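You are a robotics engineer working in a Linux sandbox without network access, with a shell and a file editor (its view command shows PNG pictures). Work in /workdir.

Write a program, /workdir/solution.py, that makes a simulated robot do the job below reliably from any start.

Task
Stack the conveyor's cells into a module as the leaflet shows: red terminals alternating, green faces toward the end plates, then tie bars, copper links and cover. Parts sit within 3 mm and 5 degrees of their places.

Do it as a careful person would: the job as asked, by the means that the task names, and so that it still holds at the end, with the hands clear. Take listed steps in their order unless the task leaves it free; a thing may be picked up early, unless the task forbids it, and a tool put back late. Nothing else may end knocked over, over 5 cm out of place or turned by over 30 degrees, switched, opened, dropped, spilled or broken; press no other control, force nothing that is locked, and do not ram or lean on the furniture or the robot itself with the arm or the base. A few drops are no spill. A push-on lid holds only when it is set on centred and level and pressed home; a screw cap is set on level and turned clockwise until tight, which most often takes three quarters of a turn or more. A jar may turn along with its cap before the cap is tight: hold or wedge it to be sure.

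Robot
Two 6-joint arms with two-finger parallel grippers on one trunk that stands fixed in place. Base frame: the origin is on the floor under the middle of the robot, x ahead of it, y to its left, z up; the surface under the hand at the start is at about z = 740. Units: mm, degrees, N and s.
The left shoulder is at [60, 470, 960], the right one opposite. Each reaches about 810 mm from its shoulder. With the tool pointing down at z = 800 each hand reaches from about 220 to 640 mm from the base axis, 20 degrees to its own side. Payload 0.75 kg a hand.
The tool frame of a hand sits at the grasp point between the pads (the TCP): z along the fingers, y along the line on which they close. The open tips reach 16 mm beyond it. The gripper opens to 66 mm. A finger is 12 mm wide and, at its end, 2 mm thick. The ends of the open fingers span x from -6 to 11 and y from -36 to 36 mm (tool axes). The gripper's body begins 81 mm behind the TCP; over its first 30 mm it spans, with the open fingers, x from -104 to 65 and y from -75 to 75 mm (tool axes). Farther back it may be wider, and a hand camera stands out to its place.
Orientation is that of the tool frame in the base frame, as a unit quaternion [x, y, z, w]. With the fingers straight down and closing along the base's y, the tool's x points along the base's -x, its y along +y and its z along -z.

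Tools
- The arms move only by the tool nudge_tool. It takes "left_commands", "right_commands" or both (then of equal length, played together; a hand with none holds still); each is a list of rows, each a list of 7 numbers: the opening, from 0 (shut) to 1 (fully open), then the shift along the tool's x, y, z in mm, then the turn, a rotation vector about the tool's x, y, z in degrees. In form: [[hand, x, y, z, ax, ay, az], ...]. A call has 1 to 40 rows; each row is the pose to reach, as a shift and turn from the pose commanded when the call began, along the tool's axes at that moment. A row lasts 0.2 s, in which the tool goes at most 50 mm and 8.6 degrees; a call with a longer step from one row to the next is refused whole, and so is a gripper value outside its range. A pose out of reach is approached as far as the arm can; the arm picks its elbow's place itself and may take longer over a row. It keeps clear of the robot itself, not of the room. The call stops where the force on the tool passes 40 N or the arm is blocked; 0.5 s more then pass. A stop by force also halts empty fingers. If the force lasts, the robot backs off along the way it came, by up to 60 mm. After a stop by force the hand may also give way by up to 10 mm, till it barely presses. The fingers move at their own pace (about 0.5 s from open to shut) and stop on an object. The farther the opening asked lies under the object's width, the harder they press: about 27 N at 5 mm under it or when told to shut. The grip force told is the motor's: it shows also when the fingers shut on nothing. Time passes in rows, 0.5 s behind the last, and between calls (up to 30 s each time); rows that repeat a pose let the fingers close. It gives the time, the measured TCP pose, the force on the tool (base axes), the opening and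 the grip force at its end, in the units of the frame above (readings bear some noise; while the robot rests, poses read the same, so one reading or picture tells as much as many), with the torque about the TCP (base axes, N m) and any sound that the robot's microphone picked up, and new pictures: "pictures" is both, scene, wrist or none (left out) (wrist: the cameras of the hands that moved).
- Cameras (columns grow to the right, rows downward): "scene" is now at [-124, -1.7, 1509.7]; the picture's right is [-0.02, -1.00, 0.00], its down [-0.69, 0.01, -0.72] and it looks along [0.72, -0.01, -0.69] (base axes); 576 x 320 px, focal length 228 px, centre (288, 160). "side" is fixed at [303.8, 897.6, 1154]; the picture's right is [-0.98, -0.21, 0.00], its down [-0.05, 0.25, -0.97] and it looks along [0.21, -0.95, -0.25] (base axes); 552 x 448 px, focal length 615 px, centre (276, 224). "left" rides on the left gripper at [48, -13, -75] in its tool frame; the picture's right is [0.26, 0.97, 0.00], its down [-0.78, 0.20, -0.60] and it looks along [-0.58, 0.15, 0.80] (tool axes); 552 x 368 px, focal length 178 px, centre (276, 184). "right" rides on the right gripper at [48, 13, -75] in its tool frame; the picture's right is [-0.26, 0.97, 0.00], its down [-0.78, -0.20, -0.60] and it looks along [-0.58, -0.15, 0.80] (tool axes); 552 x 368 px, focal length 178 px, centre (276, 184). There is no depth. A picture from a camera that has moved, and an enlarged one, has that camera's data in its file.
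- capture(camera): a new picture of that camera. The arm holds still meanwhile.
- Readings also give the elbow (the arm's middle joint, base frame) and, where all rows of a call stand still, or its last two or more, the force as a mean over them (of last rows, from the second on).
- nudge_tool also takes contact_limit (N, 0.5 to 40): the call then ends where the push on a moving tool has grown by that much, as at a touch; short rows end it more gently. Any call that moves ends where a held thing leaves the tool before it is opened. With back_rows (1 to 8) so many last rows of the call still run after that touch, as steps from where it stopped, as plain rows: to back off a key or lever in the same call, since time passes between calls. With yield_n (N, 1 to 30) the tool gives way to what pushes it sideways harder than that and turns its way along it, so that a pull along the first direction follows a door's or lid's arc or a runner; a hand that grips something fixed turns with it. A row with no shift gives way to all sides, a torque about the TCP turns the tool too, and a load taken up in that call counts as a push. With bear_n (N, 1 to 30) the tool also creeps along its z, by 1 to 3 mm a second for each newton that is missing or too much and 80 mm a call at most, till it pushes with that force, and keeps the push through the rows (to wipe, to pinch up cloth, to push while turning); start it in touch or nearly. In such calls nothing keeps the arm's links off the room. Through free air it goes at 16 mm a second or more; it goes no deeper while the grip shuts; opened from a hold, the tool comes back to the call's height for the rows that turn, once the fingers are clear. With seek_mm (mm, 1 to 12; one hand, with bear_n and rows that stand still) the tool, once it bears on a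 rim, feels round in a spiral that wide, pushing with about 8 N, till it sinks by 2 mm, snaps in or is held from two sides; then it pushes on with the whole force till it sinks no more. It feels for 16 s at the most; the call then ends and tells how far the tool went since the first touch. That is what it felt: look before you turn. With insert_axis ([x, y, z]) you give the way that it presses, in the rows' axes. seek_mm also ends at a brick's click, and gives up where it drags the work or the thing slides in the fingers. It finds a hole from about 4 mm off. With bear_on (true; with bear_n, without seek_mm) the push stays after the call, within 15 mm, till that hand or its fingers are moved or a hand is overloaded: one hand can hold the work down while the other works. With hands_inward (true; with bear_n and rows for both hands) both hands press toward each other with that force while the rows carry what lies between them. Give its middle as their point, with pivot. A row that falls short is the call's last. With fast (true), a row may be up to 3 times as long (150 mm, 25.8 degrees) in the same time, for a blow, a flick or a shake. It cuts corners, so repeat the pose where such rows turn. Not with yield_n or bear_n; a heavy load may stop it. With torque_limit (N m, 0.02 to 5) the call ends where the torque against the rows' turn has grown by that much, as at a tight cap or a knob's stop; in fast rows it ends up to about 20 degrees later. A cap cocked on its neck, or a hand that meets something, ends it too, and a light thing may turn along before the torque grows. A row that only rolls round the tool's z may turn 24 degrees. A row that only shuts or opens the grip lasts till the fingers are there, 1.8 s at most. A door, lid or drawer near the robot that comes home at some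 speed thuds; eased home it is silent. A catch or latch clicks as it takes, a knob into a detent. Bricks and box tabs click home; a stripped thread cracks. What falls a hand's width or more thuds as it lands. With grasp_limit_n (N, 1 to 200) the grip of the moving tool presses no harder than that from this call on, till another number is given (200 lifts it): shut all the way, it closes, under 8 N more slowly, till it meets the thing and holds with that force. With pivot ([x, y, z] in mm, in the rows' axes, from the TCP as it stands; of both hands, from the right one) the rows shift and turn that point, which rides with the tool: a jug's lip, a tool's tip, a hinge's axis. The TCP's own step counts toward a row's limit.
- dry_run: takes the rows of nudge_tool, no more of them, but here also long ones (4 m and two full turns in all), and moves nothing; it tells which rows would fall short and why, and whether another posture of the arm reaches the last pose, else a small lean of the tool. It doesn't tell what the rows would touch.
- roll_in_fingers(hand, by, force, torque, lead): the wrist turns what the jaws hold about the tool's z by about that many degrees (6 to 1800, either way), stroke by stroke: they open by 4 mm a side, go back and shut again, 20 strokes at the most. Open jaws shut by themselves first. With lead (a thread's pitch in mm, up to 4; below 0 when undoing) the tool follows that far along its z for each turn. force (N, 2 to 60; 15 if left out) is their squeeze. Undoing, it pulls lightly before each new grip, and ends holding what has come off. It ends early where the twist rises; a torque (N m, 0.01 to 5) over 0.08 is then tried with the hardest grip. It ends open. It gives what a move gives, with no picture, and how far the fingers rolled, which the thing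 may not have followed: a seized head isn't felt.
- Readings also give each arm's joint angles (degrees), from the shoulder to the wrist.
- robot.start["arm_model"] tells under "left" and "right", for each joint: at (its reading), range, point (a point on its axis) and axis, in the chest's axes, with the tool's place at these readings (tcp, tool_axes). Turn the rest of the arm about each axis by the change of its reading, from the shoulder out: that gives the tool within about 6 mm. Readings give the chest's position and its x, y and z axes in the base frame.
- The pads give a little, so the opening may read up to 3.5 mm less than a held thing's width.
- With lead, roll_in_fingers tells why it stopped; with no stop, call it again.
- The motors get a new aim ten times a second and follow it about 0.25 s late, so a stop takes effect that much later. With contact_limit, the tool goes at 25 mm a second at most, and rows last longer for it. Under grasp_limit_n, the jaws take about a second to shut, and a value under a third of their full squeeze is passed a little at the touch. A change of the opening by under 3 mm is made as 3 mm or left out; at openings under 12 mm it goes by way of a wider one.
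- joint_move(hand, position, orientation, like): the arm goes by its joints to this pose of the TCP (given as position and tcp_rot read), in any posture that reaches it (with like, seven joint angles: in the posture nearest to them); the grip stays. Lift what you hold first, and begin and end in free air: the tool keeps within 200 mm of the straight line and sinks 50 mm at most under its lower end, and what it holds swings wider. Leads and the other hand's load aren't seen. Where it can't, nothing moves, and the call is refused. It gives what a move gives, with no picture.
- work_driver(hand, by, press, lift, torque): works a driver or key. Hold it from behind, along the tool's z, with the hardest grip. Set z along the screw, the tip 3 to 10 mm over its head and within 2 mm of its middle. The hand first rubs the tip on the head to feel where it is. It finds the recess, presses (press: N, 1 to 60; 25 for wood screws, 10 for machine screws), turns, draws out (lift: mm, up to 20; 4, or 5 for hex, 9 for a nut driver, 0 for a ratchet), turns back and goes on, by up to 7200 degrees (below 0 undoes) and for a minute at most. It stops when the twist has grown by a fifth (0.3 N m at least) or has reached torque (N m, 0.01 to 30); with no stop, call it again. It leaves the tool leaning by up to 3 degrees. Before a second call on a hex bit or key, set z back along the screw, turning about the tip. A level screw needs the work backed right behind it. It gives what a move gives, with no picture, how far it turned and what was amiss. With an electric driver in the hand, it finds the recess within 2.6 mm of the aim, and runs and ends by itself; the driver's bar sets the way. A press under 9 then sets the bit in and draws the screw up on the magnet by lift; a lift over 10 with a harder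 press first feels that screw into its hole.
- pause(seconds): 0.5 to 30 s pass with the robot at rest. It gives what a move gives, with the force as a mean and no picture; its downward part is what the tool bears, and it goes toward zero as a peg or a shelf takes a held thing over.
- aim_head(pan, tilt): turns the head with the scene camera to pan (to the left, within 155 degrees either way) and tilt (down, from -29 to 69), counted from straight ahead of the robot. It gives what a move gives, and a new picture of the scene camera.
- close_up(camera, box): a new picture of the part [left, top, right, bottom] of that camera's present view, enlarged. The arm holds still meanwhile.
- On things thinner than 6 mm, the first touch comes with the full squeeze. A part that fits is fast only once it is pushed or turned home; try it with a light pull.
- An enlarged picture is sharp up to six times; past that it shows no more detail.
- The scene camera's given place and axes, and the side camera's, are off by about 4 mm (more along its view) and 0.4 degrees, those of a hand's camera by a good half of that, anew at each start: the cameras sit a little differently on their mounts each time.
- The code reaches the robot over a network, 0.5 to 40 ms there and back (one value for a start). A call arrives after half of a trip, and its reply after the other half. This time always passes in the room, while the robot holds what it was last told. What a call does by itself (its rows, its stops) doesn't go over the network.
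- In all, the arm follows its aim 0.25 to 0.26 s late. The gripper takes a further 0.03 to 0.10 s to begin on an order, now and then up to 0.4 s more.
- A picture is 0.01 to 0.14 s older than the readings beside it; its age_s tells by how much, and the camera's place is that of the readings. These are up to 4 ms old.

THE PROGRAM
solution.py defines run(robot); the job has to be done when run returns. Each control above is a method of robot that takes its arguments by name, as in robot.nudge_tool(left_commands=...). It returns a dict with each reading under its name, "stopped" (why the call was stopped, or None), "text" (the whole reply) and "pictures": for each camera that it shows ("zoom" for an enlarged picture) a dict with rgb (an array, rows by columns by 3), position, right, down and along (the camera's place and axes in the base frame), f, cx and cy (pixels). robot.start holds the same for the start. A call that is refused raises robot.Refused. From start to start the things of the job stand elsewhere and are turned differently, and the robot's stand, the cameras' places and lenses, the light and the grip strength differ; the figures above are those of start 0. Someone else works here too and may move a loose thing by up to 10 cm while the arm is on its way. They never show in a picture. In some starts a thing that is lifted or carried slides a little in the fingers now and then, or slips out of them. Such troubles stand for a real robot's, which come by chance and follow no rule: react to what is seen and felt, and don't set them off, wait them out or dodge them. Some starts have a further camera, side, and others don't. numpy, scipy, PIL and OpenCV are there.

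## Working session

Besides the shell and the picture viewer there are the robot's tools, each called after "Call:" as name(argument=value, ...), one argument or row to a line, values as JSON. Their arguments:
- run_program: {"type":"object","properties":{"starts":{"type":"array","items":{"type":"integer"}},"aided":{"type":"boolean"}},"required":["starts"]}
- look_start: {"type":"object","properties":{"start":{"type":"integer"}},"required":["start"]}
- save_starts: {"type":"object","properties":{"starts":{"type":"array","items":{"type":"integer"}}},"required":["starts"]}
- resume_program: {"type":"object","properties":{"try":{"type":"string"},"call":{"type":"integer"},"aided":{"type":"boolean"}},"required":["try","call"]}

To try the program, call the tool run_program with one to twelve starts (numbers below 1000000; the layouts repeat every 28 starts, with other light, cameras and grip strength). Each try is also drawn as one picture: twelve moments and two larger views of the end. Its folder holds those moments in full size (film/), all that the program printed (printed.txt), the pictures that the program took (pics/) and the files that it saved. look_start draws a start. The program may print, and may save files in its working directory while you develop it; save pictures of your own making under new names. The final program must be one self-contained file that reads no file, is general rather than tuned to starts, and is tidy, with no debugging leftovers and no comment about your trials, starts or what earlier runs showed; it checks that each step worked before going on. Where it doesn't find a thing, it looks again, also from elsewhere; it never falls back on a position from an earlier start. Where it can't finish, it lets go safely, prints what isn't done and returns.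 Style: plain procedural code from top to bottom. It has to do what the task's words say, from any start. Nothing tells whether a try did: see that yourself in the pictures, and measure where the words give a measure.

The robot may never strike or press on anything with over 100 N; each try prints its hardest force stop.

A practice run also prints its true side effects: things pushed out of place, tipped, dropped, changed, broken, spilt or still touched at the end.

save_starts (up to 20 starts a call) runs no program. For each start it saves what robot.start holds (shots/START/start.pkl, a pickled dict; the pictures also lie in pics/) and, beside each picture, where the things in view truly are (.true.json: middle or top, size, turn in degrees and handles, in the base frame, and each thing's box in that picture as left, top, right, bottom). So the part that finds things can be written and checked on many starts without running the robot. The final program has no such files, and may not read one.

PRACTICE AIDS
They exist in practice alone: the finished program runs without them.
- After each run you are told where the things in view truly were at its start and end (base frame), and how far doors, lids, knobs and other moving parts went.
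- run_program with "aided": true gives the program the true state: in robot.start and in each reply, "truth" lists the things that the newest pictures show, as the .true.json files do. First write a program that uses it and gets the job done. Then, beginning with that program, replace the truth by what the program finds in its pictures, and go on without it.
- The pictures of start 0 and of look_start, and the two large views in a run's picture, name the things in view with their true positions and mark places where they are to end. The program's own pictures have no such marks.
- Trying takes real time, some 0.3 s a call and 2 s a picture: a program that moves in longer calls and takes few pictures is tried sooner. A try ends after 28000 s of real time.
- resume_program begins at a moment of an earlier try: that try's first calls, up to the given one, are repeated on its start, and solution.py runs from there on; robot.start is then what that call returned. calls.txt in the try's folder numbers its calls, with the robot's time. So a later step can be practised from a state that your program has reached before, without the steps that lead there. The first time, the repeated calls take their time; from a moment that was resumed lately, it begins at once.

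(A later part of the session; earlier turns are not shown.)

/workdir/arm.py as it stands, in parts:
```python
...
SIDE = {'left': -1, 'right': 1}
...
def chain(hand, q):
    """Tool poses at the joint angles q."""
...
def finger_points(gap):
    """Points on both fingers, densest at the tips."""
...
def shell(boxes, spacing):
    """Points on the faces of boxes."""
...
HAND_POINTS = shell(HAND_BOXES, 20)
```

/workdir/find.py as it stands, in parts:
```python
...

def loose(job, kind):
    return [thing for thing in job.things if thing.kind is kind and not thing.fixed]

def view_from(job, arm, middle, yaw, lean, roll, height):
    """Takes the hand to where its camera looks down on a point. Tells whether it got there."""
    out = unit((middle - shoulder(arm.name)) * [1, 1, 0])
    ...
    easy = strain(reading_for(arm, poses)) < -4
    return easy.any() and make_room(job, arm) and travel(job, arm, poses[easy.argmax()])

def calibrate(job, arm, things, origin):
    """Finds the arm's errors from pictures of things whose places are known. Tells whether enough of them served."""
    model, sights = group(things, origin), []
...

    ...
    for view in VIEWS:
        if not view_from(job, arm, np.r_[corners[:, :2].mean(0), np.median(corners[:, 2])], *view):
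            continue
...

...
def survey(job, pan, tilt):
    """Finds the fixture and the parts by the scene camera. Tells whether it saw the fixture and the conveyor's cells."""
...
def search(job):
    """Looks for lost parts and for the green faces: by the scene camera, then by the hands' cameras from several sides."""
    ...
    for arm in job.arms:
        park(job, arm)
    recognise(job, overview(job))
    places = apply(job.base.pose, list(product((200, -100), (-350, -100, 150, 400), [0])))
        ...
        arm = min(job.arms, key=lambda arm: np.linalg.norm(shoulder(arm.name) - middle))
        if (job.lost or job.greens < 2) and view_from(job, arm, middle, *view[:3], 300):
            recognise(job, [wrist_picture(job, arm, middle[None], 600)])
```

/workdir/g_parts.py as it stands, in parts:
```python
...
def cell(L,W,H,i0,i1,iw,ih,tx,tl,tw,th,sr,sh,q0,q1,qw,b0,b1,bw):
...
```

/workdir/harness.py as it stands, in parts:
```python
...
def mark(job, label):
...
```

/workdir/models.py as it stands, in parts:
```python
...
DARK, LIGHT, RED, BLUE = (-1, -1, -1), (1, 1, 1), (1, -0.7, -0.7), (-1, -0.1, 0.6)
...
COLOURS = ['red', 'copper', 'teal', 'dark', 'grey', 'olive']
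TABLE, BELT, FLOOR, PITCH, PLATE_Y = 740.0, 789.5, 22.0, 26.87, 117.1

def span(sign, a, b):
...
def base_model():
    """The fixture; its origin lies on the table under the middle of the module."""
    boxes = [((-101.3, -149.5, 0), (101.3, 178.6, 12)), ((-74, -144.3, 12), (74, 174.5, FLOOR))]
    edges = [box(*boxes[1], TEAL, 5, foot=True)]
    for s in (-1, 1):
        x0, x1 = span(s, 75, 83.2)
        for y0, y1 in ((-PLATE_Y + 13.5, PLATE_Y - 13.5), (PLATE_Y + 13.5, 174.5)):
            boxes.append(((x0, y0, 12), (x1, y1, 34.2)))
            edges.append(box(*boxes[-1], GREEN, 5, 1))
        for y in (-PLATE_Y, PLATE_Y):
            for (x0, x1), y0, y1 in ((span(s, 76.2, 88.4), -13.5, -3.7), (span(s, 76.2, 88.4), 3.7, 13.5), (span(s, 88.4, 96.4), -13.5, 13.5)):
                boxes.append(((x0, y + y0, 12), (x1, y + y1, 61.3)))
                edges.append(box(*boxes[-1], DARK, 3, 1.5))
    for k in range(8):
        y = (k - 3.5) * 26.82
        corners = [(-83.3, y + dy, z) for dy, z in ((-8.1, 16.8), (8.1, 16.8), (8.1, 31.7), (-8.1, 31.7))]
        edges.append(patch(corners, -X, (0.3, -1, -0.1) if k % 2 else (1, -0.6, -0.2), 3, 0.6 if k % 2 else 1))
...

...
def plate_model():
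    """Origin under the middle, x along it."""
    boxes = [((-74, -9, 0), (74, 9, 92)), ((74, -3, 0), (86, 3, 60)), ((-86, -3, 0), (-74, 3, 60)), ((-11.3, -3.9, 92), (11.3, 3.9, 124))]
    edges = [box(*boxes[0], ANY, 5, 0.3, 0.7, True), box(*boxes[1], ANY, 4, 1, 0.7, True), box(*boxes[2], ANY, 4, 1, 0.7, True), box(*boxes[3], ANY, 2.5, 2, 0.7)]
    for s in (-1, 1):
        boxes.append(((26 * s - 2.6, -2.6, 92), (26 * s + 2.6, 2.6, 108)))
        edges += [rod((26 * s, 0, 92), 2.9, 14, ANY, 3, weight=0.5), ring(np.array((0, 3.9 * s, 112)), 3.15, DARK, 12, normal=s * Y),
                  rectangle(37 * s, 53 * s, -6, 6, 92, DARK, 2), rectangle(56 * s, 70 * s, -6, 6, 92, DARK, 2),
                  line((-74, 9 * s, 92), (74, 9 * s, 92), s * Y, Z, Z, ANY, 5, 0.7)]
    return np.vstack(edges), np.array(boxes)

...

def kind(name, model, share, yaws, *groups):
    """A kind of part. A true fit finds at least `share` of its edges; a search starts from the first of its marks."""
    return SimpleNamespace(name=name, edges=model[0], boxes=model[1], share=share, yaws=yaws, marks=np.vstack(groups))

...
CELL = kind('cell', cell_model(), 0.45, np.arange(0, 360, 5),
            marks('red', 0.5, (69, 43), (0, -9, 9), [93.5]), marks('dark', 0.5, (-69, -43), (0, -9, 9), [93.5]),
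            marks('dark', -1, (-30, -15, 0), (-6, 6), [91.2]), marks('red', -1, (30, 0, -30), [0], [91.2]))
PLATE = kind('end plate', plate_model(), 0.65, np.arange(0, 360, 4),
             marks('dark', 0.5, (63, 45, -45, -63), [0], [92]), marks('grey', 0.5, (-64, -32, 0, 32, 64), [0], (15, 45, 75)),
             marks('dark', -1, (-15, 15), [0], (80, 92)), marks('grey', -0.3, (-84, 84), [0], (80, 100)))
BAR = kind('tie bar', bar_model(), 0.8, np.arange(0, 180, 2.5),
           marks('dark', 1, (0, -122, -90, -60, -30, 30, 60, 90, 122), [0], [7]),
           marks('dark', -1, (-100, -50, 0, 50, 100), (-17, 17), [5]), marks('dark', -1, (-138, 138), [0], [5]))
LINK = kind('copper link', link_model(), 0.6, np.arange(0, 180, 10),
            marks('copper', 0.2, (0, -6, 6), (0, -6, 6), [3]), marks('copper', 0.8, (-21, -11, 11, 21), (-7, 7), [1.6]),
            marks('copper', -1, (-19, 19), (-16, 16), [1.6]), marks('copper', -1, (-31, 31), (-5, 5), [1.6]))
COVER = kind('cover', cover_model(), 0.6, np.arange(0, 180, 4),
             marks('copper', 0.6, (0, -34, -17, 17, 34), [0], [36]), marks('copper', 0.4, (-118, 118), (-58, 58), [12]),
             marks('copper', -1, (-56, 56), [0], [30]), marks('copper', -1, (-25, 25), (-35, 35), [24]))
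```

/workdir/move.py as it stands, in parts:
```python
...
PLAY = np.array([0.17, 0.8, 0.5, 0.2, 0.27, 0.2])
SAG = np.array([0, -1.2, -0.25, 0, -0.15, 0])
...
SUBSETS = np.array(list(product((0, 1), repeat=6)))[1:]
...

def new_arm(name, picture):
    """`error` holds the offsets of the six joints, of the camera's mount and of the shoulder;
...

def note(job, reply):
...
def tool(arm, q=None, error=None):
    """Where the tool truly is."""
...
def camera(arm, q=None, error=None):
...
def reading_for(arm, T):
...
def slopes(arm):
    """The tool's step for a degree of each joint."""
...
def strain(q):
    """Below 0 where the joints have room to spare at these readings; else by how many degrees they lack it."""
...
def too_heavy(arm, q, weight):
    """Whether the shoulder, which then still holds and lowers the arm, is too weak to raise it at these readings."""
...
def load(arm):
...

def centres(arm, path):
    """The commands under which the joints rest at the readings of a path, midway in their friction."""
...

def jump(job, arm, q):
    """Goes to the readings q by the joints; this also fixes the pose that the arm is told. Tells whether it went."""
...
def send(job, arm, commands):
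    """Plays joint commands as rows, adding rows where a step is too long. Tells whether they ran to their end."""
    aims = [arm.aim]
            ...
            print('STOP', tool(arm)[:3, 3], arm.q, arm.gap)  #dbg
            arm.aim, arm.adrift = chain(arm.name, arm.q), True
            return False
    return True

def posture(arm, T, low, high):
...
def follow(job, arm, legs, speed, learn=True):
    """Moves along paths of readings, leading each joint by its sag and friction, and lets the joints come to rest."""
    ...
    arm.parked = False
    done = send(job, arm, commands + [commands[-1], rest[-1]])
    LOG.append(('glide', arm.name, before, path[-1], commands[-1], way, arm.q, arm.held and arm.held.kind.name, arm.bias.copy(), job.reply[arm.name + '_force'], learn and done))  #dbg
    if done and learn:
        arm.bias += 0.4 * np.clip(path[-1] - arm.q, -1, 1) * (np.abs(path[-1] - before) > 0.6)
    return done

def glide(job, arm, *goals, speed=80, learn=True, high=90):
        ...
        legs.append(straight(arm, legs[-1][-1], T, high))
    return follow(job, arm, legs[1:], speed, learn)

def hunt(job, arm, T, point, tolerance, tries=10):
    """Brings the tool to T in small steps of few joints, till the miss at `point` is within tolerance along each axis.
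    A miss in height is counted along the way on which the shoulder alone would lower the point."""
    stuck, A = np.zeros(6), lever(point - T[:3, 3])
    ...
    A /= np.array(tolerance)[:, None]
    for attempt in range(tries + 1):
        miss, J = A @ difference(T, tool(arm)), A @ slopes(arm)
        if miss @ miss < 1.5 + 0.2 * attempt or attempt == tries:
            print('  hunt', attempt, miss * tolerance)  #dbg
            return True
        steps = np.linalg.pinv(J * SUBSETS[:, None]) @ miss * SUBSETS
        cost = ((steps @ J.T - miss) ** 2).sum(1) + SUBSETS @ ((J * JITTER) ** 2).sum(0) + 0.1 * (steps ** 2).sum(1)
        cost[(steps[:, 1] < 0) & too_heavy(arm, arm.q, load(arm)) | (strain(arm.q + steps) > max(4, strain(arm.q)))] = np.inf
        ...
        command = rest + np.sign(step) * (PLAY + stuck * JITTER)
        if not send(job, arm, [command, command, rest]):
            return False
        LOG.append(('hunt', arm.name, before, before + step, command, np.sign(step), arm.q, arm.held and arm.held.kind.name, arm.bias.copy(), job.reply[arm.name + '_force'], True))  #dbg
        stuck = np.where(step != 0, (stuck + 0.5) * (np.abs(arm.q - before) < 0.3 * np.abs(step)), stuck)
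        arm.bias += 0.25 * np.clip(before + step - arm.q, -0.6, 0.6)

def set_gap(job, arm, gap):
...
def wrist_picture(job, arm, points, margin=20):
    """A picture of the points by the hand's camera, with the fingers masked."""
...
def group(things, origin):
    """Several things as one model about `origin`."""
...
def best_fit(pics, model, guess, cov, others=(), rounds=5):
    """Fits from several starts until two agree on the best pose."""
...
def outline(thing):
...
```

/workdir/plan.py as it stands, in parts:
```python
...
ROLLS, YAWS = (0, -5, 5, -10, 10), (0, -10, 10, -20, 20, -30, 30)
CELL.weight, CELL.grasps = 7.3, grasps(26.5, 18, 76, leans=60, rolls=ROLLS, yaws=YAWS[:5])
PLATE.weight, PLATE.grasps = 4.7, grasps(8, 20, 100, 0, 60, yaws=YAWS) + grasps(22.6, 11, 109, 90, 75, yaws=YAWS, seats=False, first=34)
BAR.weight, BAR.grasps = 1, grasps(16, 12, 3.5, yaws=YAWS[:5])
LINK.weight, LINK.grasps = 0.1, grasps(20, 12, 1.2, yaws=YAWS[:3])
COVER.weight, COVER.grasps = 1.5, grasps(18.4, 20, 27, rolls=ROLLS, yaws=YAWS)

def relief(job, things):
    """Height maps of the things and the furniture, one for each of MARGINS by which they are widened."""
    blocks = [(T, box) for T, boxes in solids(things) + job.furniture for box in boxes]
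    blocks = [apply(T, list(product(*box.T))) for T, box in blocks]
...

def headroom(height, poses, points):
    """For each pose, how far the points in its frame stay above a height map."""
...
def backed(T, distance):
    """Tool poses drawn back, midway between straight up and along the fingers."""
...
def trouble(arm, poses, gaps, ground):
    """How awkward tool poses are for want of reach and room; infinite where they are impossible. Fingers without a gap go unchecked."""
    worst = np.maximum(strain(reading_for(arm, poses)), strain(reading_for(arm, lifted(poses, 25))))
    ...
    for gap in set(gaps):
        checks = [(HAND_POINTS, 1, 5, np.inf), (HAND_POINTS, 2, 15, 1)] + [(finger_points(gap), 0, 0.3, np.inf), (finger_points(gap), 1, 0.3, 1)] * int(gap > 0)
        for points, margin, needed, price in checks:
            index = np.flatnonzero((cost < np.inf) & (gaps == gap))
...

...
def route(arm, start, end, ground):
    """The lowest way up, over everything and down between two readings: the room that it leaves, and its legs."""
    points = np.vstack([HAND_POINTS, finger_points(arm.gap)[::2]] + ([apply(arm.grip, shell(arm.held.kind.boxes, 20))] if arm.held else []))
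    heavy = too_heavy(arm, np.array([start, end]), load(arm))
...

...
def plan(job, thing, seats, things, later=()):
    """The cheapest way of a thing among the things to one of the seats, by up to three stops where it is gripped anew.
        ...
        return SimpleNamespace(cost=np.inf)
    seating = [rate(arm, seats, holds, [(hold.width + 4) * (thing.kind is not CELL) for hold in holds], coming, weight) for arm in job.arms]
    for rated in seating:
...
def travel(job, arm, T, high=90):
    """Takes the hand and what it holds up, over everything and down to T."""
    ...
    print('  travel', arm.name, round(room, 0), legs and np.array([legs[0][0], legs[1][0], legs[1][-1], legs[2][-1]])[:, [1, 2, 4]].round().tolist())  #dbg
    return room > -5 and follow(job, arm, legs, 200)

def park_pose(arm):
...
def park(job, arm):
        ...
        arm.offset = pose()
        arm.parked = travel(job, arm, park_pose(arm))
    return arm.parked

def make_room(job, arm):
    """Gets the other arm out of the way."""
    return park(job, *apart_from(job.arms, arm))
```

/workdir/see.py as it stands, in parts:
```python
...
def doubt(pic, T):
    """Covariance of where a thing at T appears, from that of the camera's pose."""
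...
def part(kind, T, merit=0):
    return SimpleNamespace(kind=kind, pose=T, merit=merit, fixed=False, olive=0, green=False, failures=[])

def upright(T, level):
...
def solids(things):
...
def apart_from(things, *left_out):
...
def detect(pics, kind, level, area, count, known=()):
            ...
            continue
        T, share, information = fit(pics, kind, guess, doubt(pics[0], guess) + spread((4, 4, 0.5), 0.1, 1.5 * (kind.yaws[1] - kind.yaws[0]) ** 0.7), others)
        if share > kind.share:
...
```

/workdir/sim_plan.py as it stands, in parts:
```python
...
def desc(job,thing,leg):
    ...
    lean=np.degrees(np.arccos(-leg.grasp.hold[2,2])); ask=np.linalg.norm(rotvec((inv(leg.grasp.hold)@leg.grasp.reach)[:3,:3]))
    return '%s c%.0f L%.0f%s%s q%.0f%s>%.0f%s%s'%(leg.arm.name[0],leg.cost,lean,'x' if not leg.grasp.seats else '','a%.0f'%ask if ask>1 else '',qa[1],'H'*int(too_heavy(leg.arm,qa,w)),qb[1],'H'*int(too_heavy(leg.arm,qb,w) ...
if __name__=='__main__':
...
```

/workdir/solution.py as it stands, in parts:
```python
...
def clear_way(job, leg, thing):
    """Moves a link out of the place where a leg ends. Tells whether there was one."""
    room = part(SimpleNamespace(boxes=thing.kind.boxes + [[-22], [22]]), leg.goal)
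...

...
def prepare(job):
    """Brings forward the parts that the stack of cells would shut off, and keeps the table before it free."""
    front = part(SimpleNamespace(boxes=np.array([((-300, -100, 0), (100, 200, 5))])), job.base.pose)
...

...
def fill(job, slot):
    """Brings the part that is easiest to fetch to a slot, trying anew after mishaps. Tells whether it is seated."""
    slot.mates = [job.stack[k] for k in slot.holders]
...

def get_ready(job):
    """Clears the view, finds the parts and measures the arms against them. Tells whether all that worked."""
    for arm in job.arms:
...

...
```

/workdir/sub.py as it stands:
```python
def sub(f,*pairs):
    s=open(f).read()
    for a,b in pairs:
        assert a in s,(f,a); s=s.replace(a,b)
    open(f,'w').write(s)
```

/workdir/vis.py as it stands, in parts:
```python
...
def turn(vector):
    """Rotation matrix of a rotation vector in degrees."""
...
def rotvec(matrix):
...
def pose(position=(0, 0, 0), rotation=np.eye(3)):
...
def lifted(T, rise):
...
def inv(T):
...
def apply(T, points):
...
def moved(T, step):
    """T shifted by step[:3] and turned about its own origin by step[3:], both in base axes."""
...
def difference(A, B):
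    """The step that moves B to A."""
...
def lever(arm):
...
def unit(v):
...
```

```bash
cd /workdir && mkdir -p bak5 && cp vis.py models.py arm.py see.py move.py plan.py hand.py find.py job.py bak5/
cat > a.py <<'E'
from sub import sub
sub('models.py',
("TABLE, BELT, FLOOR, PITCH, PLATE_Y = 740.0, 789.5, 22.0, 26.87, 117.1","TABLE, BELT, FLOOR, PITCH, PLATE_Y = 740.0, 790.0, 24.0, 26.87, 117.2"),
("boxes = [((-101.3, -149.5, 0), (101.3, 178.6, 12)), ((-74, -144.3, 12), (74, 174.5, FLOOR))]","boxes = [((-101.3, -149.5, 0), (101.3, 178.6, 14)), ((-74.5, -144.5, 14), (74.5, 175, FLOOR))]"),
("span(s, 75, 83.2)","span(s, 74.6, 83.1)"),("(PLATE_Y + 13.5, 174.5)","(PLATE_Y + 13.5, 173)"),
("((x0, y0, 12), (x1, y1, 34.2))","((x0, y0, 14), (x1, y1, 37.3))"),
("((span(s, 76.2, 88.4), -13.5, -3.7), (span(s, 76.2, 88.4), 3.7, 13.5), (span(s, 88.4, 96.4), -13.5, 13.5))","((span(s, 75.6, 88.5), -13.4, -3.3), (span(s, 75.6, 88.5), 3.3, 13.4), (span(s, 88.5, 96.9), -13.4, 13.4))"),
("((x0, y + y0, 12), (x1, y + y1, 61.3))","((x0, y + y0, 14), (x1, y + y1, 63.8))"),
("""        y = (k - 3.5) * 26.82
        corners = [(-83.3, y + dy, z) for dy, z in ((-8.1, 16.8), (8.1, 16.8), (8.1, 31.7), (-8.1, 31.7))]""",
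"""        corners = [(-83.2, (k - 3.5) * PITCH + y, z) for y, z in ((-8.1, 18.5), (8.1, 18.5), (8.1, 34.2), (-8.1, 34.2))]"""),
("""    boxes = [((-74, -9, 0), (74, 9, 92)), ((74, -3, 0), (86, 3, 60)), ((-86, -3, 0), (-74, 3, 60)), ((-11.3, -3.9, 92), (11.3, 3.9, 124))]""",
"""    boxes = [((-74, -9, 0), (74, 9, DECK)), ((74, -3, 0), (86, 3, 60)), ((-86, -3, 0), (-74, 3, 60)), ((-11.3, -3.9, DECK), (11.3, 3.9, 124.5))]"""),
("-2.6, 92), (26 * s + 2.6, 2.6, 108))","-2.6, DECK), (26 * s + 2.6, 2.6, 108.5))"),
("rod((26 * s, 0, 92)","rod((26 * s, 0, DECK)"),("3.9 * s, 112)","3.9 * s, 112.5)"),
("-6, 6, 92, DARK, 2)","-6, 6, DECK, DARK, 2)"),("line((-74, 9 * s, 92), (74, 9 * s, 92)","line((-74, 9 * s, DECK), (74, 9 * s, DECK)"),
("TABLE, BELT, FLOOR, PITCH, PLATE_Y = 740.0, 790.0, 24.0, 26.87, 117.2","TABLE, BELT, FLOOR, DECK, PITCH, PLATE_Y = 740.0, 790.0, 24.0, 92.5, 26.87, 117.2"),
('''def kind(name, model, share, yaws, *groups):
    """A kind of part. A true fit finds at least `share` of its edges; a search starts from the first of its marks."""
    return SimpleNamespace(name=name, edges=model[0], boxes=model[1], share=share, yaws=yaws, marks=np.vstack(groups))''',
'''def kind(name, model, share, yaws, *groups, glass=()):
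    """A kind of part. A true fit finds at least `share` of its edges; a search starts from the first of its marks.
    Its `boxes` hide what lies behind them; its `body` also has what can be seen through."""
    edges, boxes = model
    return SimpleNamespace(name=name, edges=edges, boxes=boxes, body=np.array([*boxes, *glass]), share=share, yaws=yaws, marks=np.vstack(groups))'''),
("marks('copper', -1, (-25, 25), (-35, 35), [24]))","marks('copper', -1, (-25, 25), (-35, 35), [24]),\n             glass=[((-133.9, -76.2, 21), (133.9, 76.2, 23.6))])"),
)
sub('see.py',("T, share, information = fit(pics, kind, guess","T, share, _ = fit(pics, kind, guess"),
("fixed=False, olive=0","fixed=False, moved=False, olive=0"))
sub('move.py',
("def new_arm(name, picture):",'''class Mishap(Exception):
    """A step has not gone as planned."""

def need(condition, failure):
    if not condition:
        raise Mishap(failure)

def attempt(step, job, *arguments):
    """Runs a step, and tells whether it went through."""
    try:
        step(job, *arguments)
    except (Mishap, job.robot.Refused) as mishap:
        print(f'{step.__name__}: {mishap}')
        return False
    return True

def new_arm(name, picture):'''),
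("def centres(arm, path):",'''def slipped(arm):
    return arm.held is not None and arm.gap < arm.grasp.width - 5

def adapt(arm, change):
    """Corrects the joints' sag by what a move has shown."""
    arm.bias = np.clip(arm.bias + change, SAG - 1.5 * PLAY, SAG + 1.5 * PLAY)

def centres(arm, path):'''),
('''"""Plays joint commands as rows, adding rows where a step is too long. Tells whether they ran to their end."""''','''"""Plays joint commands as rows, adding rows where a step is too long."""'''),
('''            arm.aim, arm.adrift = chain(arm.name, arm.q), True
            return False
    return True
''','''            arm.aim, arm.adrift = chain(arm.name, arm.q), True
        need(not slipped(arm), 'the part has slipped out of the fingers')
        need(not job.reply['stopped'], job.reply['stopped'])
'''),
("    done = send(job, arm, commands + [commands[-1], rest[-1]])","    send(job, arm, commands + [commands[-1], rest[-1]])"),
("learn and done))","learn))"),
('''    if done and learn:
        arm.bias += 0.4 * np.clip(path[-1] - arm.q, -1, 1) * (np.abs(path[-1] - before) > 0.6)
    return done
''','''    if learn:
        adapt(arm, 0.4 * np.clip(path[-1] - arm.q, -1, 1) * (np.abs(path[-1] - before) > 0.6))
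'''),
("    return follow(job, arm, legs[1:], speed, learn)","    follow(job, arm, legs[1:], speed, learn)"),
('''would lower the point."""''','''would lower the point. Gives the miss in mm."""'''),
('''    for attempt in range(tries + 1):
        miss, J = A @ difference(T, tool(arm)), A @ slopes(arm)
        if miss @ miss < 1.5 + 0.2 * attempt or attempt == tries:
            print('  hunt', attempt, miss * tolerance)  #dbg
            return True
        steps = np.linalg.pinv(J * SUBSETS[:, None]) @ miss * SUBSETS
''','''    for count in range(tries + 1):
        miss, J = A @ difference(T, tool(arm)), A @ slopes(arm)
        if miss @ miss < 1.5 + 0.2 * count or count == tries:
            print('  hunt', count, miss * tolerance)  #dbg
            return np.linalg.norm((miss * tolerance)[:3])
        steps = np.linalg.pinv(J * SUBSETS[:, None]) @ miss * SUBSETS
        steps /= np.maximum(np.abs(steps).max(1, keepdims=True) / 2, 1)
'''),
('''        if not send(job, arm, [command, command, rest]):
            return False
''','''        send(job, arm, [command, command, rest])
'''),
("        arm.bias += 0.25 * np.clip(before + step - arm.q, -0.6, 0.6)","        adapt(arm, 0.25 * np.clip(before + step - arm.q, -0.6, 0.6))"),
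)
sub('plan.py',
('''CELL.weight, CELL.grasps = 7.3,''','''# A kind's weight is in N; its ease is how far the fingers open to leave it in its seat.
CELL.weight, CELL.ease, CELL.grasps = 7.3, 4.5,'''),
("PLATE.weight, PLATE.grasps = 4.7,","PLATE.weight, PLATE.ease, PLATE.grasps = 4.7, 10,"),
("BAR.weight, BAR.grasps = 1,","BAR.weight, BAR.ease, BAR.grasps = 1, 9,"),
("LINK.weight, LINK.grasps = 0.1,","LINK.weight, LINK.ease, LINK.grasps = 0.1, 9,"),
("COVER.weight, COVER.grasps = 1.5,","COVER.weight, COVER.ease, COVER.grasps = 1.5, 14,"),
("for T, boxes in solids(things) + job.furniture for box in boxes]","for T, boxes in [(thing.pose, thing.kind.body) for thing in things] + job.furniture for box in boxes]"),
(" infinite where they are impossible. Fingers without a gap go unchecked."," infinite where they are impossible."),
("checks = [(HAND_POINTS, 1, 5, np.inf), (HAND_POINTS, 2, 15, 1)] + [(finger_points(gap), 0, 0.3, np.inf), (finger_points(gap), 1, 0.3, 1)] * int(gap > 0)\n        for points, margin, needed, price in checks:",
 "fingers = finger_points(gap)\n        for points, margin, needed, price in (HAND_POINTS, 1, 5, np.inf), (HAND_POINTS, 2, 15, 1), (fingers, 0, 0.3, np.inf), (fingers, 1, 0.3, 1):"),
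("shell(arm.held.kind.boxes, 20)","shell(arm.held.kind.body, 20)"),
("[(hold.width + 4) * (thing.kind is not CELL) for hold in holds]","[hold.width + thing.kind.ease for hold in holds]"),
("    return room > -5 and follow(job, arm, legs, 200)","    need(room > -5, 'there is no free way for the hand')\n    follow(job, arm, legs, 200)"),
('''        arm.parked = travel(job, arm, park_pose(arm))
    return arm.parked
''','''        travel(job, arm, park_pose(arm))
        arm.parked = True
'''),
("    return park(job, *apart_from(job.arms, arm))","    park(job, *apart_from(job.arms, arm))"),
)
E
python3 a.py
cat > hand.py <<'E'
from plan import *

def level_under(job, T):
    """The height of what carries a part at this place: the conveyor, the stack, the fixture's floor, the cover's glass or the table."""
    x, y, _ = apply(inv(job.base.pose), T[:3, 3])
    if ((job.conveyor[0, :2] < (x, y)) & ((x, y) < job.conveyor[1, :2])).all():
        return BELT
    if abs(x) < 75 and -PLATE_Y - 9 < y < (min(len(job.stack), 10) - 5) * PITCH:
        return TABLE + FLOOR + 95
    on_glass = any((np.abs(apply(inv(cover.pose), T[:3, 3])[:2]) < COVER.body[-1, 1, :2]).all() for cover in loose(job, COVER))
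    return TABLE + FLOOR * (on_glass or abs(x) < 75 and -145 < y < 175)

def loose(job, kind):
    return [thing for thing in job.things if thing.kind is kind and not thing.fixed]

def lose(job, thing):
    print('LOST', thing.kind.name, thing.pose[:3, 3])  #dbg
    job.things, job.lost, job.searched = apart_from(job.things, thing), apart_from(job.lost, thing) + [thing], False

def sight(job, arm, thing):
    """Measures a loose thing by the hand's camera. Tells whether it was found."""
    pic = wrist_picture(job, arm, outline(thing), 35)
    T, share, _ = best_fit([pic], thing.kind, thing.pose, doubt(pic, thing.pose) + spread((3, 3, 1), 0.3, 3), solids(apart_from(job.things, thing)))
    print('  sight', round(share, 2), difference(T, thing.pose))  #dbg
    if share > thing.kind.share:
        thing.pose = upright(T, T[2, 3])
    return share > thing.kind.share

def play_in_grip(arm, shift, swing, across):
    """Covariance of a held thing's pose: it may slide along the pads, swing about their axis, and lie a little across them."""
    T = tool(arm)
    A = lever(arm.held.pose[:3, 3] - apply(T, (0, 0, 12))) @ np.kron(np.eye(2), T[:3, :3])
    return A @ np.diag(np.array([shift, across, shift, 1.2 * across, swing, 1.2 * across]) ** 2) @ A.T

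def sight_held(job, arm, pic):
    """Measures how the held thing lies in the fingers; if that agrees with how it was gripped, both count. Tells whether it was found."""
    thing = arm.held
    for scale in (1, 4):
        cov = play_in_grip(arm, 2 * scale, 2.5 * scale, 1)
        T, share, information = best_fit([pic], thing.kind, thing.pose, cov, solids(apart_from(job.things, thing)))
        if share > 0.8 * thing.kind.share:
            gripped, kept = tool(arm) @ arm.gripped, play_in_grip(arm, 0.8, 0.4, 1.5)
            miss, precision = difference(T, gripped), np.linalg.inv(2 * np.linalg.inv(information + np.linalg.inv(cov)) + kept)
            print('  held', round(share, 2), difference(inv(tool(arm)) @ T, arm.gripped), np.sqrt(np.diag(np.linalg.inv(information + np.linalg.inv(cov)))), round(miss @ precision @ miss), arm.gap)  #dbg
            if miss @ precision @ miss < 20:
                T = moved(gripped, kept @ precision @ miss)
            else:
                arm.gripped = inv(tool(arm)) @ T
            thing.pose, arm.grip = T, inv(tool(arm)) @ T
            return True
        print('  held not seen', round(share, 2), arm.gap)  #dbg
    return False

def sight_module(job, arm, mates, points):
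    """Finds the module by the hand's camera, which corrects the arm's place, and then each of the mates in it."""
    pic, fixed = wrist_picture(job, arm, points, 25), [thing for thing in job.things if thing.fixed]
    origin = job.base.pose
    T, share, information = best_fit([pic], group(fixed, origin), origin, doubt(pic, origin), solids(apart_from(job.things, *fixed)))
    print('  module', round(share, 2), difference(T, origin), np.sqrt(np.diag(np.linalg.inv(information + np.linalg.inv(doubt(pic, origin))))))  #dbg
    if share > 0.4:
        pic['pose'], arm.offset = origin @ inv(T) @ pic['pose'], origin @ inv(T) @ arm.offset
        note(job, job.reply)
    for mate in mates:
        T, share, _ = fit([pic], mate.kind, mate.pose, spread((0.5, 0.5, 0.2), 0.3), solids(apart_from(job.things, mate)))
        print('  mate', round(share, 2), difference(T, mate.pose))  #dbg
        if share > 0.4:
            mate.pose = T
    return pic

def sink(job, arm, depth):
    """Lowers the tool by the shoulder alone, which keeps it best in line. Tells how far it fell short."""
    height, step = tool(arm)[2, 3], np.eye(6)[1] * depth / -slopes(arm)[2, 1]
    path = centres(arm, arm.q + np.outer((0.3, 0.6, 1, 1, 1), step))
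    send(job, arm, path + np.outer((1, 1, 1, 1, 0), np.sign(step) * PLAY))
    print('  sink', round(depth, 1), round(height - tool(arm)[2, 3], 1))  #dbg
    return depth - height + tool(arm)[2, 3]

def lower(job, arm, goal):
    """Brings the held thing down till it stands. Tells whether that is at the goal's height."""
    glide(job, arm, lifted(goal, 5) @ inv(arm.grip))
    hunt(job, arm, lifted(goal, 4) @ inv(arm.grip), goal[:3, 3], (5, 5, 2, 1, 1, 3), 4)
    for _ in range(4):
        above = arm.held.pose[2, 3] - goal[2, 3]
        if sink(job, arm, np.clip(above, 1, 12) + 3) > 1.5 and arm.held.pose[2, 3] - goal[2, 3] < 4:
            break
    print('  set', difference(arm.held.pose, goal))  #dbg
    return arm.held.pose[2, 3] - goal[2, 3] < 7

def let_go(job, arm, gap, distance):
    arm.held = None
    set_gap(job, arm, gap)
    glide(job, arm, lifted(tool(arm), 20), backed(lifted(tool(arm), 20), distance), speed=80, learn=False)

def give_up(job, arm):
    """Stands the hand's thing on whatever is below, unless it has slipped out already, and leaves it to be looked for."""
    thing = arm.held
    lose(job, thing)
    if not slipped(arm):
        attempt(lower, job, arm, upright(thing.pose, level_under(job, thing.pose)))
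    let_go(job, arm, arm.grasp.width + thing.kind.ease, 30)

def take(job, arm, thing, grasp):
    """Grips a thing and lifts it a little."""
    arm.opening, expected = grasp.gap / 66, thing.pose
    travel(job, arm, backed(thing.pose @ grasp.reach, 50))
    if not sight(job, arm, thing):
        lose(job, thing)
        raise Mishap(f'the {thing.kind.name} is no longer there')
    need((np.abs(difference(thing.pose, expected)) < 10).all(), f'the {thing.kind.name} stands otherwise than thought')
    goal = thing.pose @ grasp.reach
    tips = apply(goal, (0, 0, 12))
    try:
        glide(job, arm, backed(goal, 25), backed(goal, 4))
        hunt(job, arm, backed(goal, 4), tips, (1.5, 1.5, 3, 1.5, 1.5, 1.5), 6)
        need(hunt(job, arm, goal, tips, (1.5, 1.5, 0.8, 1.5, 1.5, 1.5)) < 5, 'something is in the way of the fingers')
    except Mishap:
        lose(job, thing)
        raise
    set_gap(job, arm, 0)
    miss = difference(inv(tool(arm)) @ thing.pose @ grasp.reach, pose())
    print('  gap', arm.gap, job.reply[arm.name + '_finger_force'], miss)  #dbg
    arm.held, arm.grasp, arm.source = thing, grasp, thing.pose
    arm.grip = arm.gripped = moved(pose(), miss * (1, 0, 1, 0, 1, 0)) @ inv(grasp.hold)
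    need(not slipped(arm), 'the fingers have shut on nothing')
    glide(job, arm, lifted(tool(arm), 25), speed=60)
    if not sight_held(job, arm, wrist_picture(job, arm, outline(thing))):
        give_up(job, arm)
        raise Mishap(f'the {thing.kind.name} does not lie rightly in the fingers')

def set_down(job, arm, goal):
    """Stands the held thing on a free spot. A spot that proves to be taken is shunned from then on."""
    thing = arm.held
    travel(job, arm, lifted(goal, 20) @ inv(arm.grip))
    sight_held(job, arm, wrist_picture(job, arm, outline(thing)))
    if not lower(job, arm, goal):
        job.furniture.append((goal, np.array([((-10, -10, 0), (10, 10, thing.pose[2, 3] - goal[2, 3]))])))
        glide(job, arm, lifted(tool(arm), 20), learn=False)
        raise Mishap('the spot is taken')
    thing.pose, thing.moved = upright(thing.pose, goal[2, 3]), True
    let_go(job, arm, arm.grasp.gap, 30)

def mated(slot, seat, play):
    """A seat that follows the pins, studs or lugs of its mates as they were last seen, but for the play on them."""
    if not slot.mates:
        return seat
    a, b = np.array([apply(mate.pose @ inv(mate.home), point) for mate, point in zip(slot.mates, slot.points)])
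    swing = np.cross(unit(slot.points[1] - slot.points[0]), unit(b - a))[2]
    shift = ((a + b) / 2 - np.mean(slot.points, 0))[:2]
    return moved(seat, np.r_[shift - np.clip(shift, -play, play), 0, 0, 0, np.degrees(swing)])

def inspect(job, arm, things):
    """Measures parts that stand in the module against the fixture, or against the full stack. Tells whether the first was found."""
    origin, fixed = job.base.pose, [job.base] + (job.stack if len(job.stack) >= 10 else [])
    pic = wrist_picture(job, arm, np.vstack([outline(job.base), outline(things[0])]), 5)
    T, share, information = best_fit([pic], group(fixed, origin), origin, doubt(pic, origin), solids(apart_from(job.things, *fixed)))
    pic['pose'], shares = origin @ inv(T) @ pic['pose'], []
    print('  base', round(share, 2), difference(T, origin), np.sqrt(np.diag(np.linalg.inv(information + np.linalg.inv(doubt(pic, T))))))  #dbg
    for thing in things:
        T, share, _ = best_fit([pic], thing.kind, thing.pose, spread((1.5, 1.5, 0.1), 0.05, 1), solids(apart_from(job.things, thing)))
        print('  RESULT' if thing is things[0] else '    other', thing.kind.name, round(share, 2), difference(T, thing.home)[[0, 1, 5]])  #dbg
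        shares.append(share)
        if share > 0.45:
            thing.pose = T
    return shares[0] > 0.45

def insert(job, arm, slot, seat):
    """Brings the held thing over its seat, lowers it till it has entered, centres it there and leaves it."""
    thing, along = arm.held, job.base.pose[:3, 1]
    side, depth = 4 * along * (thing.kind is CELL), min(slot.entry - 2, 7)

    def goal(rise, shift=0, play=0):
        return pose(rise * Z + shift) @ mated(slot, seat, play) @ inv(arm.grip)

    def above(rise):
        return (tool(arm) - goal(rise))[2, 3]

    def poised(T):
        """The pose from which the shoulder alone lowers the tool to T."""
        need(strain(reading_for(arm, T)) < 4, f'as the {thing.kind.name} lies in the fingers, its seat is out of reach')
        return tool(arm, reading_for(arm, T) + np.eye(6)[1] * 2 / slopes(arm)[2, 1])

    def look():
        pic = sight_module(job, arm, slot.mates, np.vstack([outline(thing), apply(seat, thing.kind.edges[::5, :3])]))
        need(sight_held(job, arm, pic), f'the {thing.kind.name} is not seen in the fingers')

    def ceiling(margin):
        q = reading_for(arm, goal(slot.entry + 2))
        return q[1] - margin if too_heavy(arm, q, load(arm)) else 90

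    def enter():
        mouth = seat[:3, 3] + slot.entry * Z
        for _ in range(3):
            aim = poised(goal(slot.entry, side))
            before = reading_for(arm, aim)
            hunt(job, arm, aim, mouth, slot.tolerance, 8)
            look()
            if np.linalg.norm(difference(poised(goal(slot.entry, side)), tool(arm, before))[:3]) < 1.5:
                break
        hunt(job, arm, poised(goal(slot.entry, side)), mouth, slot.tolerance)
        print('  before', difference(thing.pose, lifted(mated(slot, seat, 0), slot.entry)), arm.q)  #dbg
        sink(job, arm, above(slot.entry - depth))
        print('  entered', difference(thing.pose, lifted(mated(slot, seat, 0), slot.entry)))  #dbg
        return above(slot.entry) < -0.5 * depth

    def centre():
        if above(0) > 5:
            glide(job, arm, goal(2.5), speed=40, learn=False)
        for _ in range(3):
            hunt(job, arm, poised(goal(0, play=0.6)), seat[:3, 3], slot.centring, 5)
            sink(job, arm, above(0) + 2.5)
            look()
            miss = difference(thing.pose, mated(slot, seat, 0.6))
            print('  down', miss)  #dbg
            if np.linalg.norm(miss[:2] / slot.centring[:2]) < 2.2:
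                break
        ends = np.outer((-1, 1), X) * thing.kind.boxes[0, 1, 0]
        return (apply(thing.pose, ends) - apply(seat, ends))[:, 2].max() < 4
    travel(job, arm, goal(slot.entry + 14, slot.aside * along), ceiling(2))
    look()
    glide(job, arm, goal(slot.entry + 14, side), goal(slot.entry + 4, side), high=ceiling(0.7))
    for _ in range(6):
        if enter() and centre():
            thing.pose = thing.home = min(slot.homes, key=lambda home: np.abs(home - seat).sum())
            return let_go(job, arm, arm.grasp.width + thing.kind.ease, 90)
        glide(job, arm, goal(slot.entry + 4, side), speed=40, learn=False)
    raise Mishap(f'the {thing.kind.name} does not go in')
E
cat > a.py <<'E'
from sub import sub
sub('find.py',
('''def loose(job, kind):
    return [thing for thing in job.things if thing.kind is kind and not thing.fixed]

''',''),
('''looks down on a point. Tells whether it got there."""''','''looks down on a point."""'''),
("    return easy.any() and make_room(job, arm) and travel(job, arm, poses[easy.argmax()])","    need(easy.any(), 'the viewpoint is out of reach')\n    make_room(job, arm)\n    travel(job, arm, poses[easy.argmax()])"),
("if not view_from(job, arm,","if not attempt(view_from, job, arm,"),
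("and view_from(job, arm,","and attempt(view_from, job, arm,"),
("        park(job, arm)\n","        attempt(park, job, arm)\n"),
)
E
python3 a.py
cat > job.py <<'E'
from find import *

def tilted(home, angle):
    """A cell leaning away from its neighbour on its far edge, which leaves room for the finger between them."""
    edge = home[:3, 3] + 13.25 * Y
    return pose(edge - 0.4 * Y, turn(-angle * X)) @ pose(-edge) @ home

def slots(job):
    """The module's places in the leaflet's order. A part is let go at one of the `seats` and comes to rest at one of the `homes`."""
    def slot(kind, place, yaw, entry, tolerance, centring, aside=0, holders=(), half=0, green=False):
        homes = [pose(place, turn(angle * Z)) for angle in ([yaw] if kind is CELL else [yaw, yaw + 180])]
        seats = [tilted(homes[0], angle) for angle in (8.5, 11)] if kind is CELL else homes
        return SimpleNamespace(kind=kind, homes=job.base.pose @ homes, seats=job.base.pose @ seats, entry=entry, tolerance=tolerance, centring=centring,
                               aside=aside, green=green, holders=holders, points=apply(job.base.pose @ homes[0], [(-half, 0, 15), (half, 0, 15)]))
    plates = [slot(PLATE, (0, side * PLATE_Y, FLOOR), 0, 39.8, (1, 0.4, 1.2, 0.6, 0.6, 0.3), (0.6, 1.5, 1.5, 1.5, 1, 1), 12 * side) for side in (-1, 1)]
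    cells = [slot(CELL, (0, (k - 3.5) * PITCH, FLOOR), 0 if k % 2 else 180, 13.3, (0.4, 1.5, 1.2, 1, 0.5, 0.6), (1, 0.45, 1.5, 1, 1, 0.5), 14, green=k in (0, 7))
             for k in range(8)]
    bars = [slot(BAR, (x, 0, FLOOR + DECK), 90, 16, (0.4, 0.4, 1.2, 0.4, 1, 0.25), (0.6, 0.6, 1.5, 0.6, 1.5, 0.4), holders=(0, 9), half=PLATE_Y) for x in (26, -26)]
    links = [slot(LINK, (-56 if k % 2 else 56, (k - 3) * PITCH, FLOOR + 95.3), 90, 8.5, (0.5, 0.5, 1.2, 2, 2, 1.5), (0.55, 0.55, 1.5, 2, 2, 1.5),
                  holders=(k + 1, k + 2), half=PITCH / 2) for k in (6, 4, 2, 0, 5, 3, 1)]
    cover = slot(COVER, (0, 0, FLOOR + DECK), 90, 9.5, (0.4, 0.4, 1.2, 0.4, 0.6, 0.25), (0.6, 0.6, 1.5, 0.6, 1, 0.4), holders=(0, 9), half=PLATE_Y)
    return [plates[0], *cells, plates[1], *bars, *links, cover]

def finished(job):
    """The cells and plates that are still to come, in their places."""
    return [part(slot.kind, slot.homes[0]) for slot in job.slots[len(job.stack):10]]

def obstacle(boxes, T):
    return part(SimpleNamespace(body=np.array(boxes)), T)

def carry(job, thing, leg, slot):
    """Carries out a planned leg. A part that comes to its seat joins the stack if it is then seen to be in its place."""
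    arm = leg.arm
    print('PLAN', desc(job, thing, leg), thing.kind.name, thing.pose[:3, 3])  #dbg
    make_room(job, arm)
    take(job, arm, thing, leg.grasp)
    if not leg.last:
        return set_down(job, arm, leg.goal)
    insert(job, arm, slot, leg.goal)
    if not inspect(job, arm, [thing] + (job.stack[:-4:-1] if len(job.stack) < 10 else slot.mates)):
        lose(job, thing)
        raise Mishap(f'the {thing.kind.name} is not seen in its place')
    miss, thing.moved = difference(thing.pose, thing.home), True
    need(np.hypot(*miss[:2]) < 2.6 and abs(miss[5]) < 4 or thing.kind is CELL or len(thing.failures) > 1, f'the {thing.kind.name} is off its place')
    thing.fixed = True
    job.stack.append(thing)

def put_aside(job, arm):
    """Empties a hand: on a free spot, else where its thing was taken from, else right below."""
    if arm.held and not slipped(arm):
        leg = plan(job, arm.held, next(slot.seats for slot in job.slots[len(job.stack):] if slot.kind is arm.held.kind), job.things, [job.base])
        if leg.cost < np.inf:
            attempt(set_down, job, arm, leg.goal)
    if arm.held and not slipped(arm):
        attempt(set_down, job, arm, arm.source)
    if arm.held:
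        attempt(give_up, job, arm)

def transfer(job, thing, leg, slot=None):
    """Tries a leg. After a mishap it empties the hand and looks for what is lost."""
    if not attempt(carry, job, thing, leg, slot):
        print('FAILED')  #dbg
        thing.failures.append((leg.arm.name, leg.grasp.index))
        put_aside(job, leg.arm)
    leg.arm.offset = pose()
    if not job.searched:
        search(job)

def clear_way(job, leg, thing):
    """Moves a link out of the place where a leg ends. Tells whether there was one."""
    room = obstacle(thing.kind.body + [[-22], [22]], leg.goal)
    for link in loose(job, LINK):
        if headroom(relief(job, [room])[0], link.pose[None], LINK.edges[:, :3])[0] < -20:
            shift = plan(job, link, job.slots[-2].seats, job.things, [room] + finished(job))
            if shift.cost < np.inf:
                transfer(job, link, shift)
                return True
    return False

def prepare(job):
    """Brings forward the parts that the stack of cells would shut off, and keeps the table before it free."""
    front = obstacle([((-300, -100, 0), (100, 200, 5))], job.base.pose)
    for slot in job.slots[9], job.slots[10], job.slots[12], job.slots[-1]:
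        stack = finished(job)[:8 if slot.kind is PLATE else 9]
        for thing in loose(job, slot.kind):
            for _ in range(4):
                waiting = plan(job, thing, slot.seats, apart_from(job.things, *loose(job, CELL)) + stack).cost
                leg = plan(job, thing, slot.seats, job.things, stack + [front]) if waiting > 9 and not job.lost else None
                print('  prepare', thing.kind.name, round(waiting, 1), leg and round(leg.cost, 1))  #dbg
                if leg is None or leg.cost > waiting - 1 or leg.cost == np.inf:
                    break
                transfer(job, thing, leg)

def choose(job, slot):
    """The loose parts that suit a slot, with their first legs, as far as needed to find an easy one. Parts under way come first."""
    front, choices = job.base.pose[:2, 3] - (150, 0), []
    for thing in sorted(loose(job, slot.kind), key=lambda thing: (not thing.moved, np.linalg.norm(thing.pose[:2, 3] - front))):
        if thing.green == slot.green and not (choices and choices[-1][1].cost < 12):
            choices.append((thing, plan(job, thing, slot.seats, job.things)))
    return choices

def fill(job, slot):
    """Brings the part that is easiest to fetch to a slot, trying anew after mishaps. Tells whether it is seated."""
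    slot.mates, count = [job.stack[k] for k in slot.holders], len(job.stack)
    for _ in range(14):
        if not job.searched or not any(thing.green == slot.green for thing in loose(job, slot.kind)):
            search(job)
        choices = choose(job, slot)
        if not choices or slot.kind is CELL and job.greens < 2:
            return False
        thing, leg = min(choices, key=lambda choice: choice[1].cost)
        if leg.cost > 12 and slot.kind is not LINK:
            easier = plan(job, thing, slot.seats, apart_from(job.things, *loose(job, LINK)))
            if easier.cost < leg.cost - 2 and clear_way(job, easier, thing):
                continue
        if leg.cost == np.inf:
            print('NO PLAN', thing.kind.name, thing.pose[:3, 3])  #dbg
            return False
        transfer(job, thing, leg, slot)
        if len(job.stack) > count:
            return True
    return False

def get_ready(job):
    """Clears the view, finds the parts and measures the arms against them."""
    for arm in job.arms:
        jump(job, arm, arm.q - (0, 10, -4, 0, 0, 0))
        arm.parked = jump(job, arm, reading_for(arm, park_pose(arm)))
    need(any(survey(job, pan, tilt) for pan, tilt in ((-14, 48), (10, 44), (-38, 44))), 'the fixture and the cells are not seen')
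    cells, job.slots = loose(job, CELL), slots(job)
    job.searched = not job.lost and job.greens == 2
    mark(job, 'seen')  #dbg
    if LAST < 0: return  #dbg
    marks = [(cells, pose(np.mean([cell.pose[:3, 3] for cell in cells], 0))), ([job.base], job.base.pose)]
    for arm, order in zip(job.arms, (marks, marks[::-1])):
        need(any(calibrate(job, arm, *mark) for mark in order), f'the {arm.name} camera does not show enough')

def build(job):
    """Fills the slots in their order."""
    for slot in job.slots[len(job.stack):]:
        if len(job.stack) >= LAST: return  #dbg
        mark(job, 's%d' % len(job.stack))  #dbg
        if len(job.stack) == 1:
            prepare(job)
            mark(job, 'p')  #dbg
        need(fill(job, slot), f'no {slot.kind.name} could be put in its place')

def run(robot):
    arms = [new_arm(hand, as_picture(robot.start['pictures'][hand])) for hand in SIDE]
    job = SimpleNamespace(robot=robot, arms=arms, things=[], furniture=[], stack=[])
    mark(job, 'start')  #dbg
    note(job, robot.start)
    if not attempt(get_ready, job):
        print('Not done: nothing was stacked.')
        return
    go_on(job)  #dbg
def go_on(job):  #dbg
    if not attempt(build, job):
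        print('Not done, as these parts are missing:', ', '.join(slot.kind.name for slot in job.slots[len(job.stack):]))
    for arm in job.arms:
        put_aside(job, arm)
        attempt(park, job, arm)
LAST = -1  #dbg
def desc(job,thing,leg):  #dbg
    qa=reading_for(leg.arm,thing.pose@leg.grasp.reach); qb=reading_for(leg.arm,leg.goal@leg.grasp.hold); w=thing.kind.weight  #dbg
    lean=np.degrees(np.arccos(-leg.grasp.hold[2,2])); ask=np.linalg.norm(rotvec((inv(leg.grasp.hold)@leg.grasp.reach)[:3,:3]))  #dbg
    return '%s c%.0f L%.0f%s%s q%.0f%s>%.0f%s%s'%(leg.arm.name[0],leg.cost,lean,'x' if not leg.grasp.seats else '','a%.0f'%ask if ask>1 else '',qa[1],'H'*int(too_heavy(leg.arm,qa,w)),qb[1],'H'*int(too_heavy(leg.arm,qb,w)),('t%.0f/%.0f'%(np.degrees(np.arccos(leg.goal[2,2])),qb[2]) if thing.kind is CELL else '') if leg.last else '(%.0f,%.0f,%.0f)'%tuple(leg.goal[:3,3]-job.base.pose[:3,3]))  #dbg
E
./mk && python3 lint.py; python3 -c "import solution"
```

```text
undefined ROBOT in persistent_load
undefined ROBOT in mark
undefined ROBOT in keep
undefined ROBOT in run
unused []
unused local persistent_id {'s'}
unused local persistent_load {'s'}
```

```bash
cd /workdir && cat > a.py <<'E'
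from sub import sub
sub('hand.py',("        lose(job, thing)\n        raise\n","        lose(job, thing)\n        glide(job, arm, backed(tool(arm), 50), learn=False)\n        raise\n"))
E
python3 a.py; ./mk
```

```text
(no output)
```

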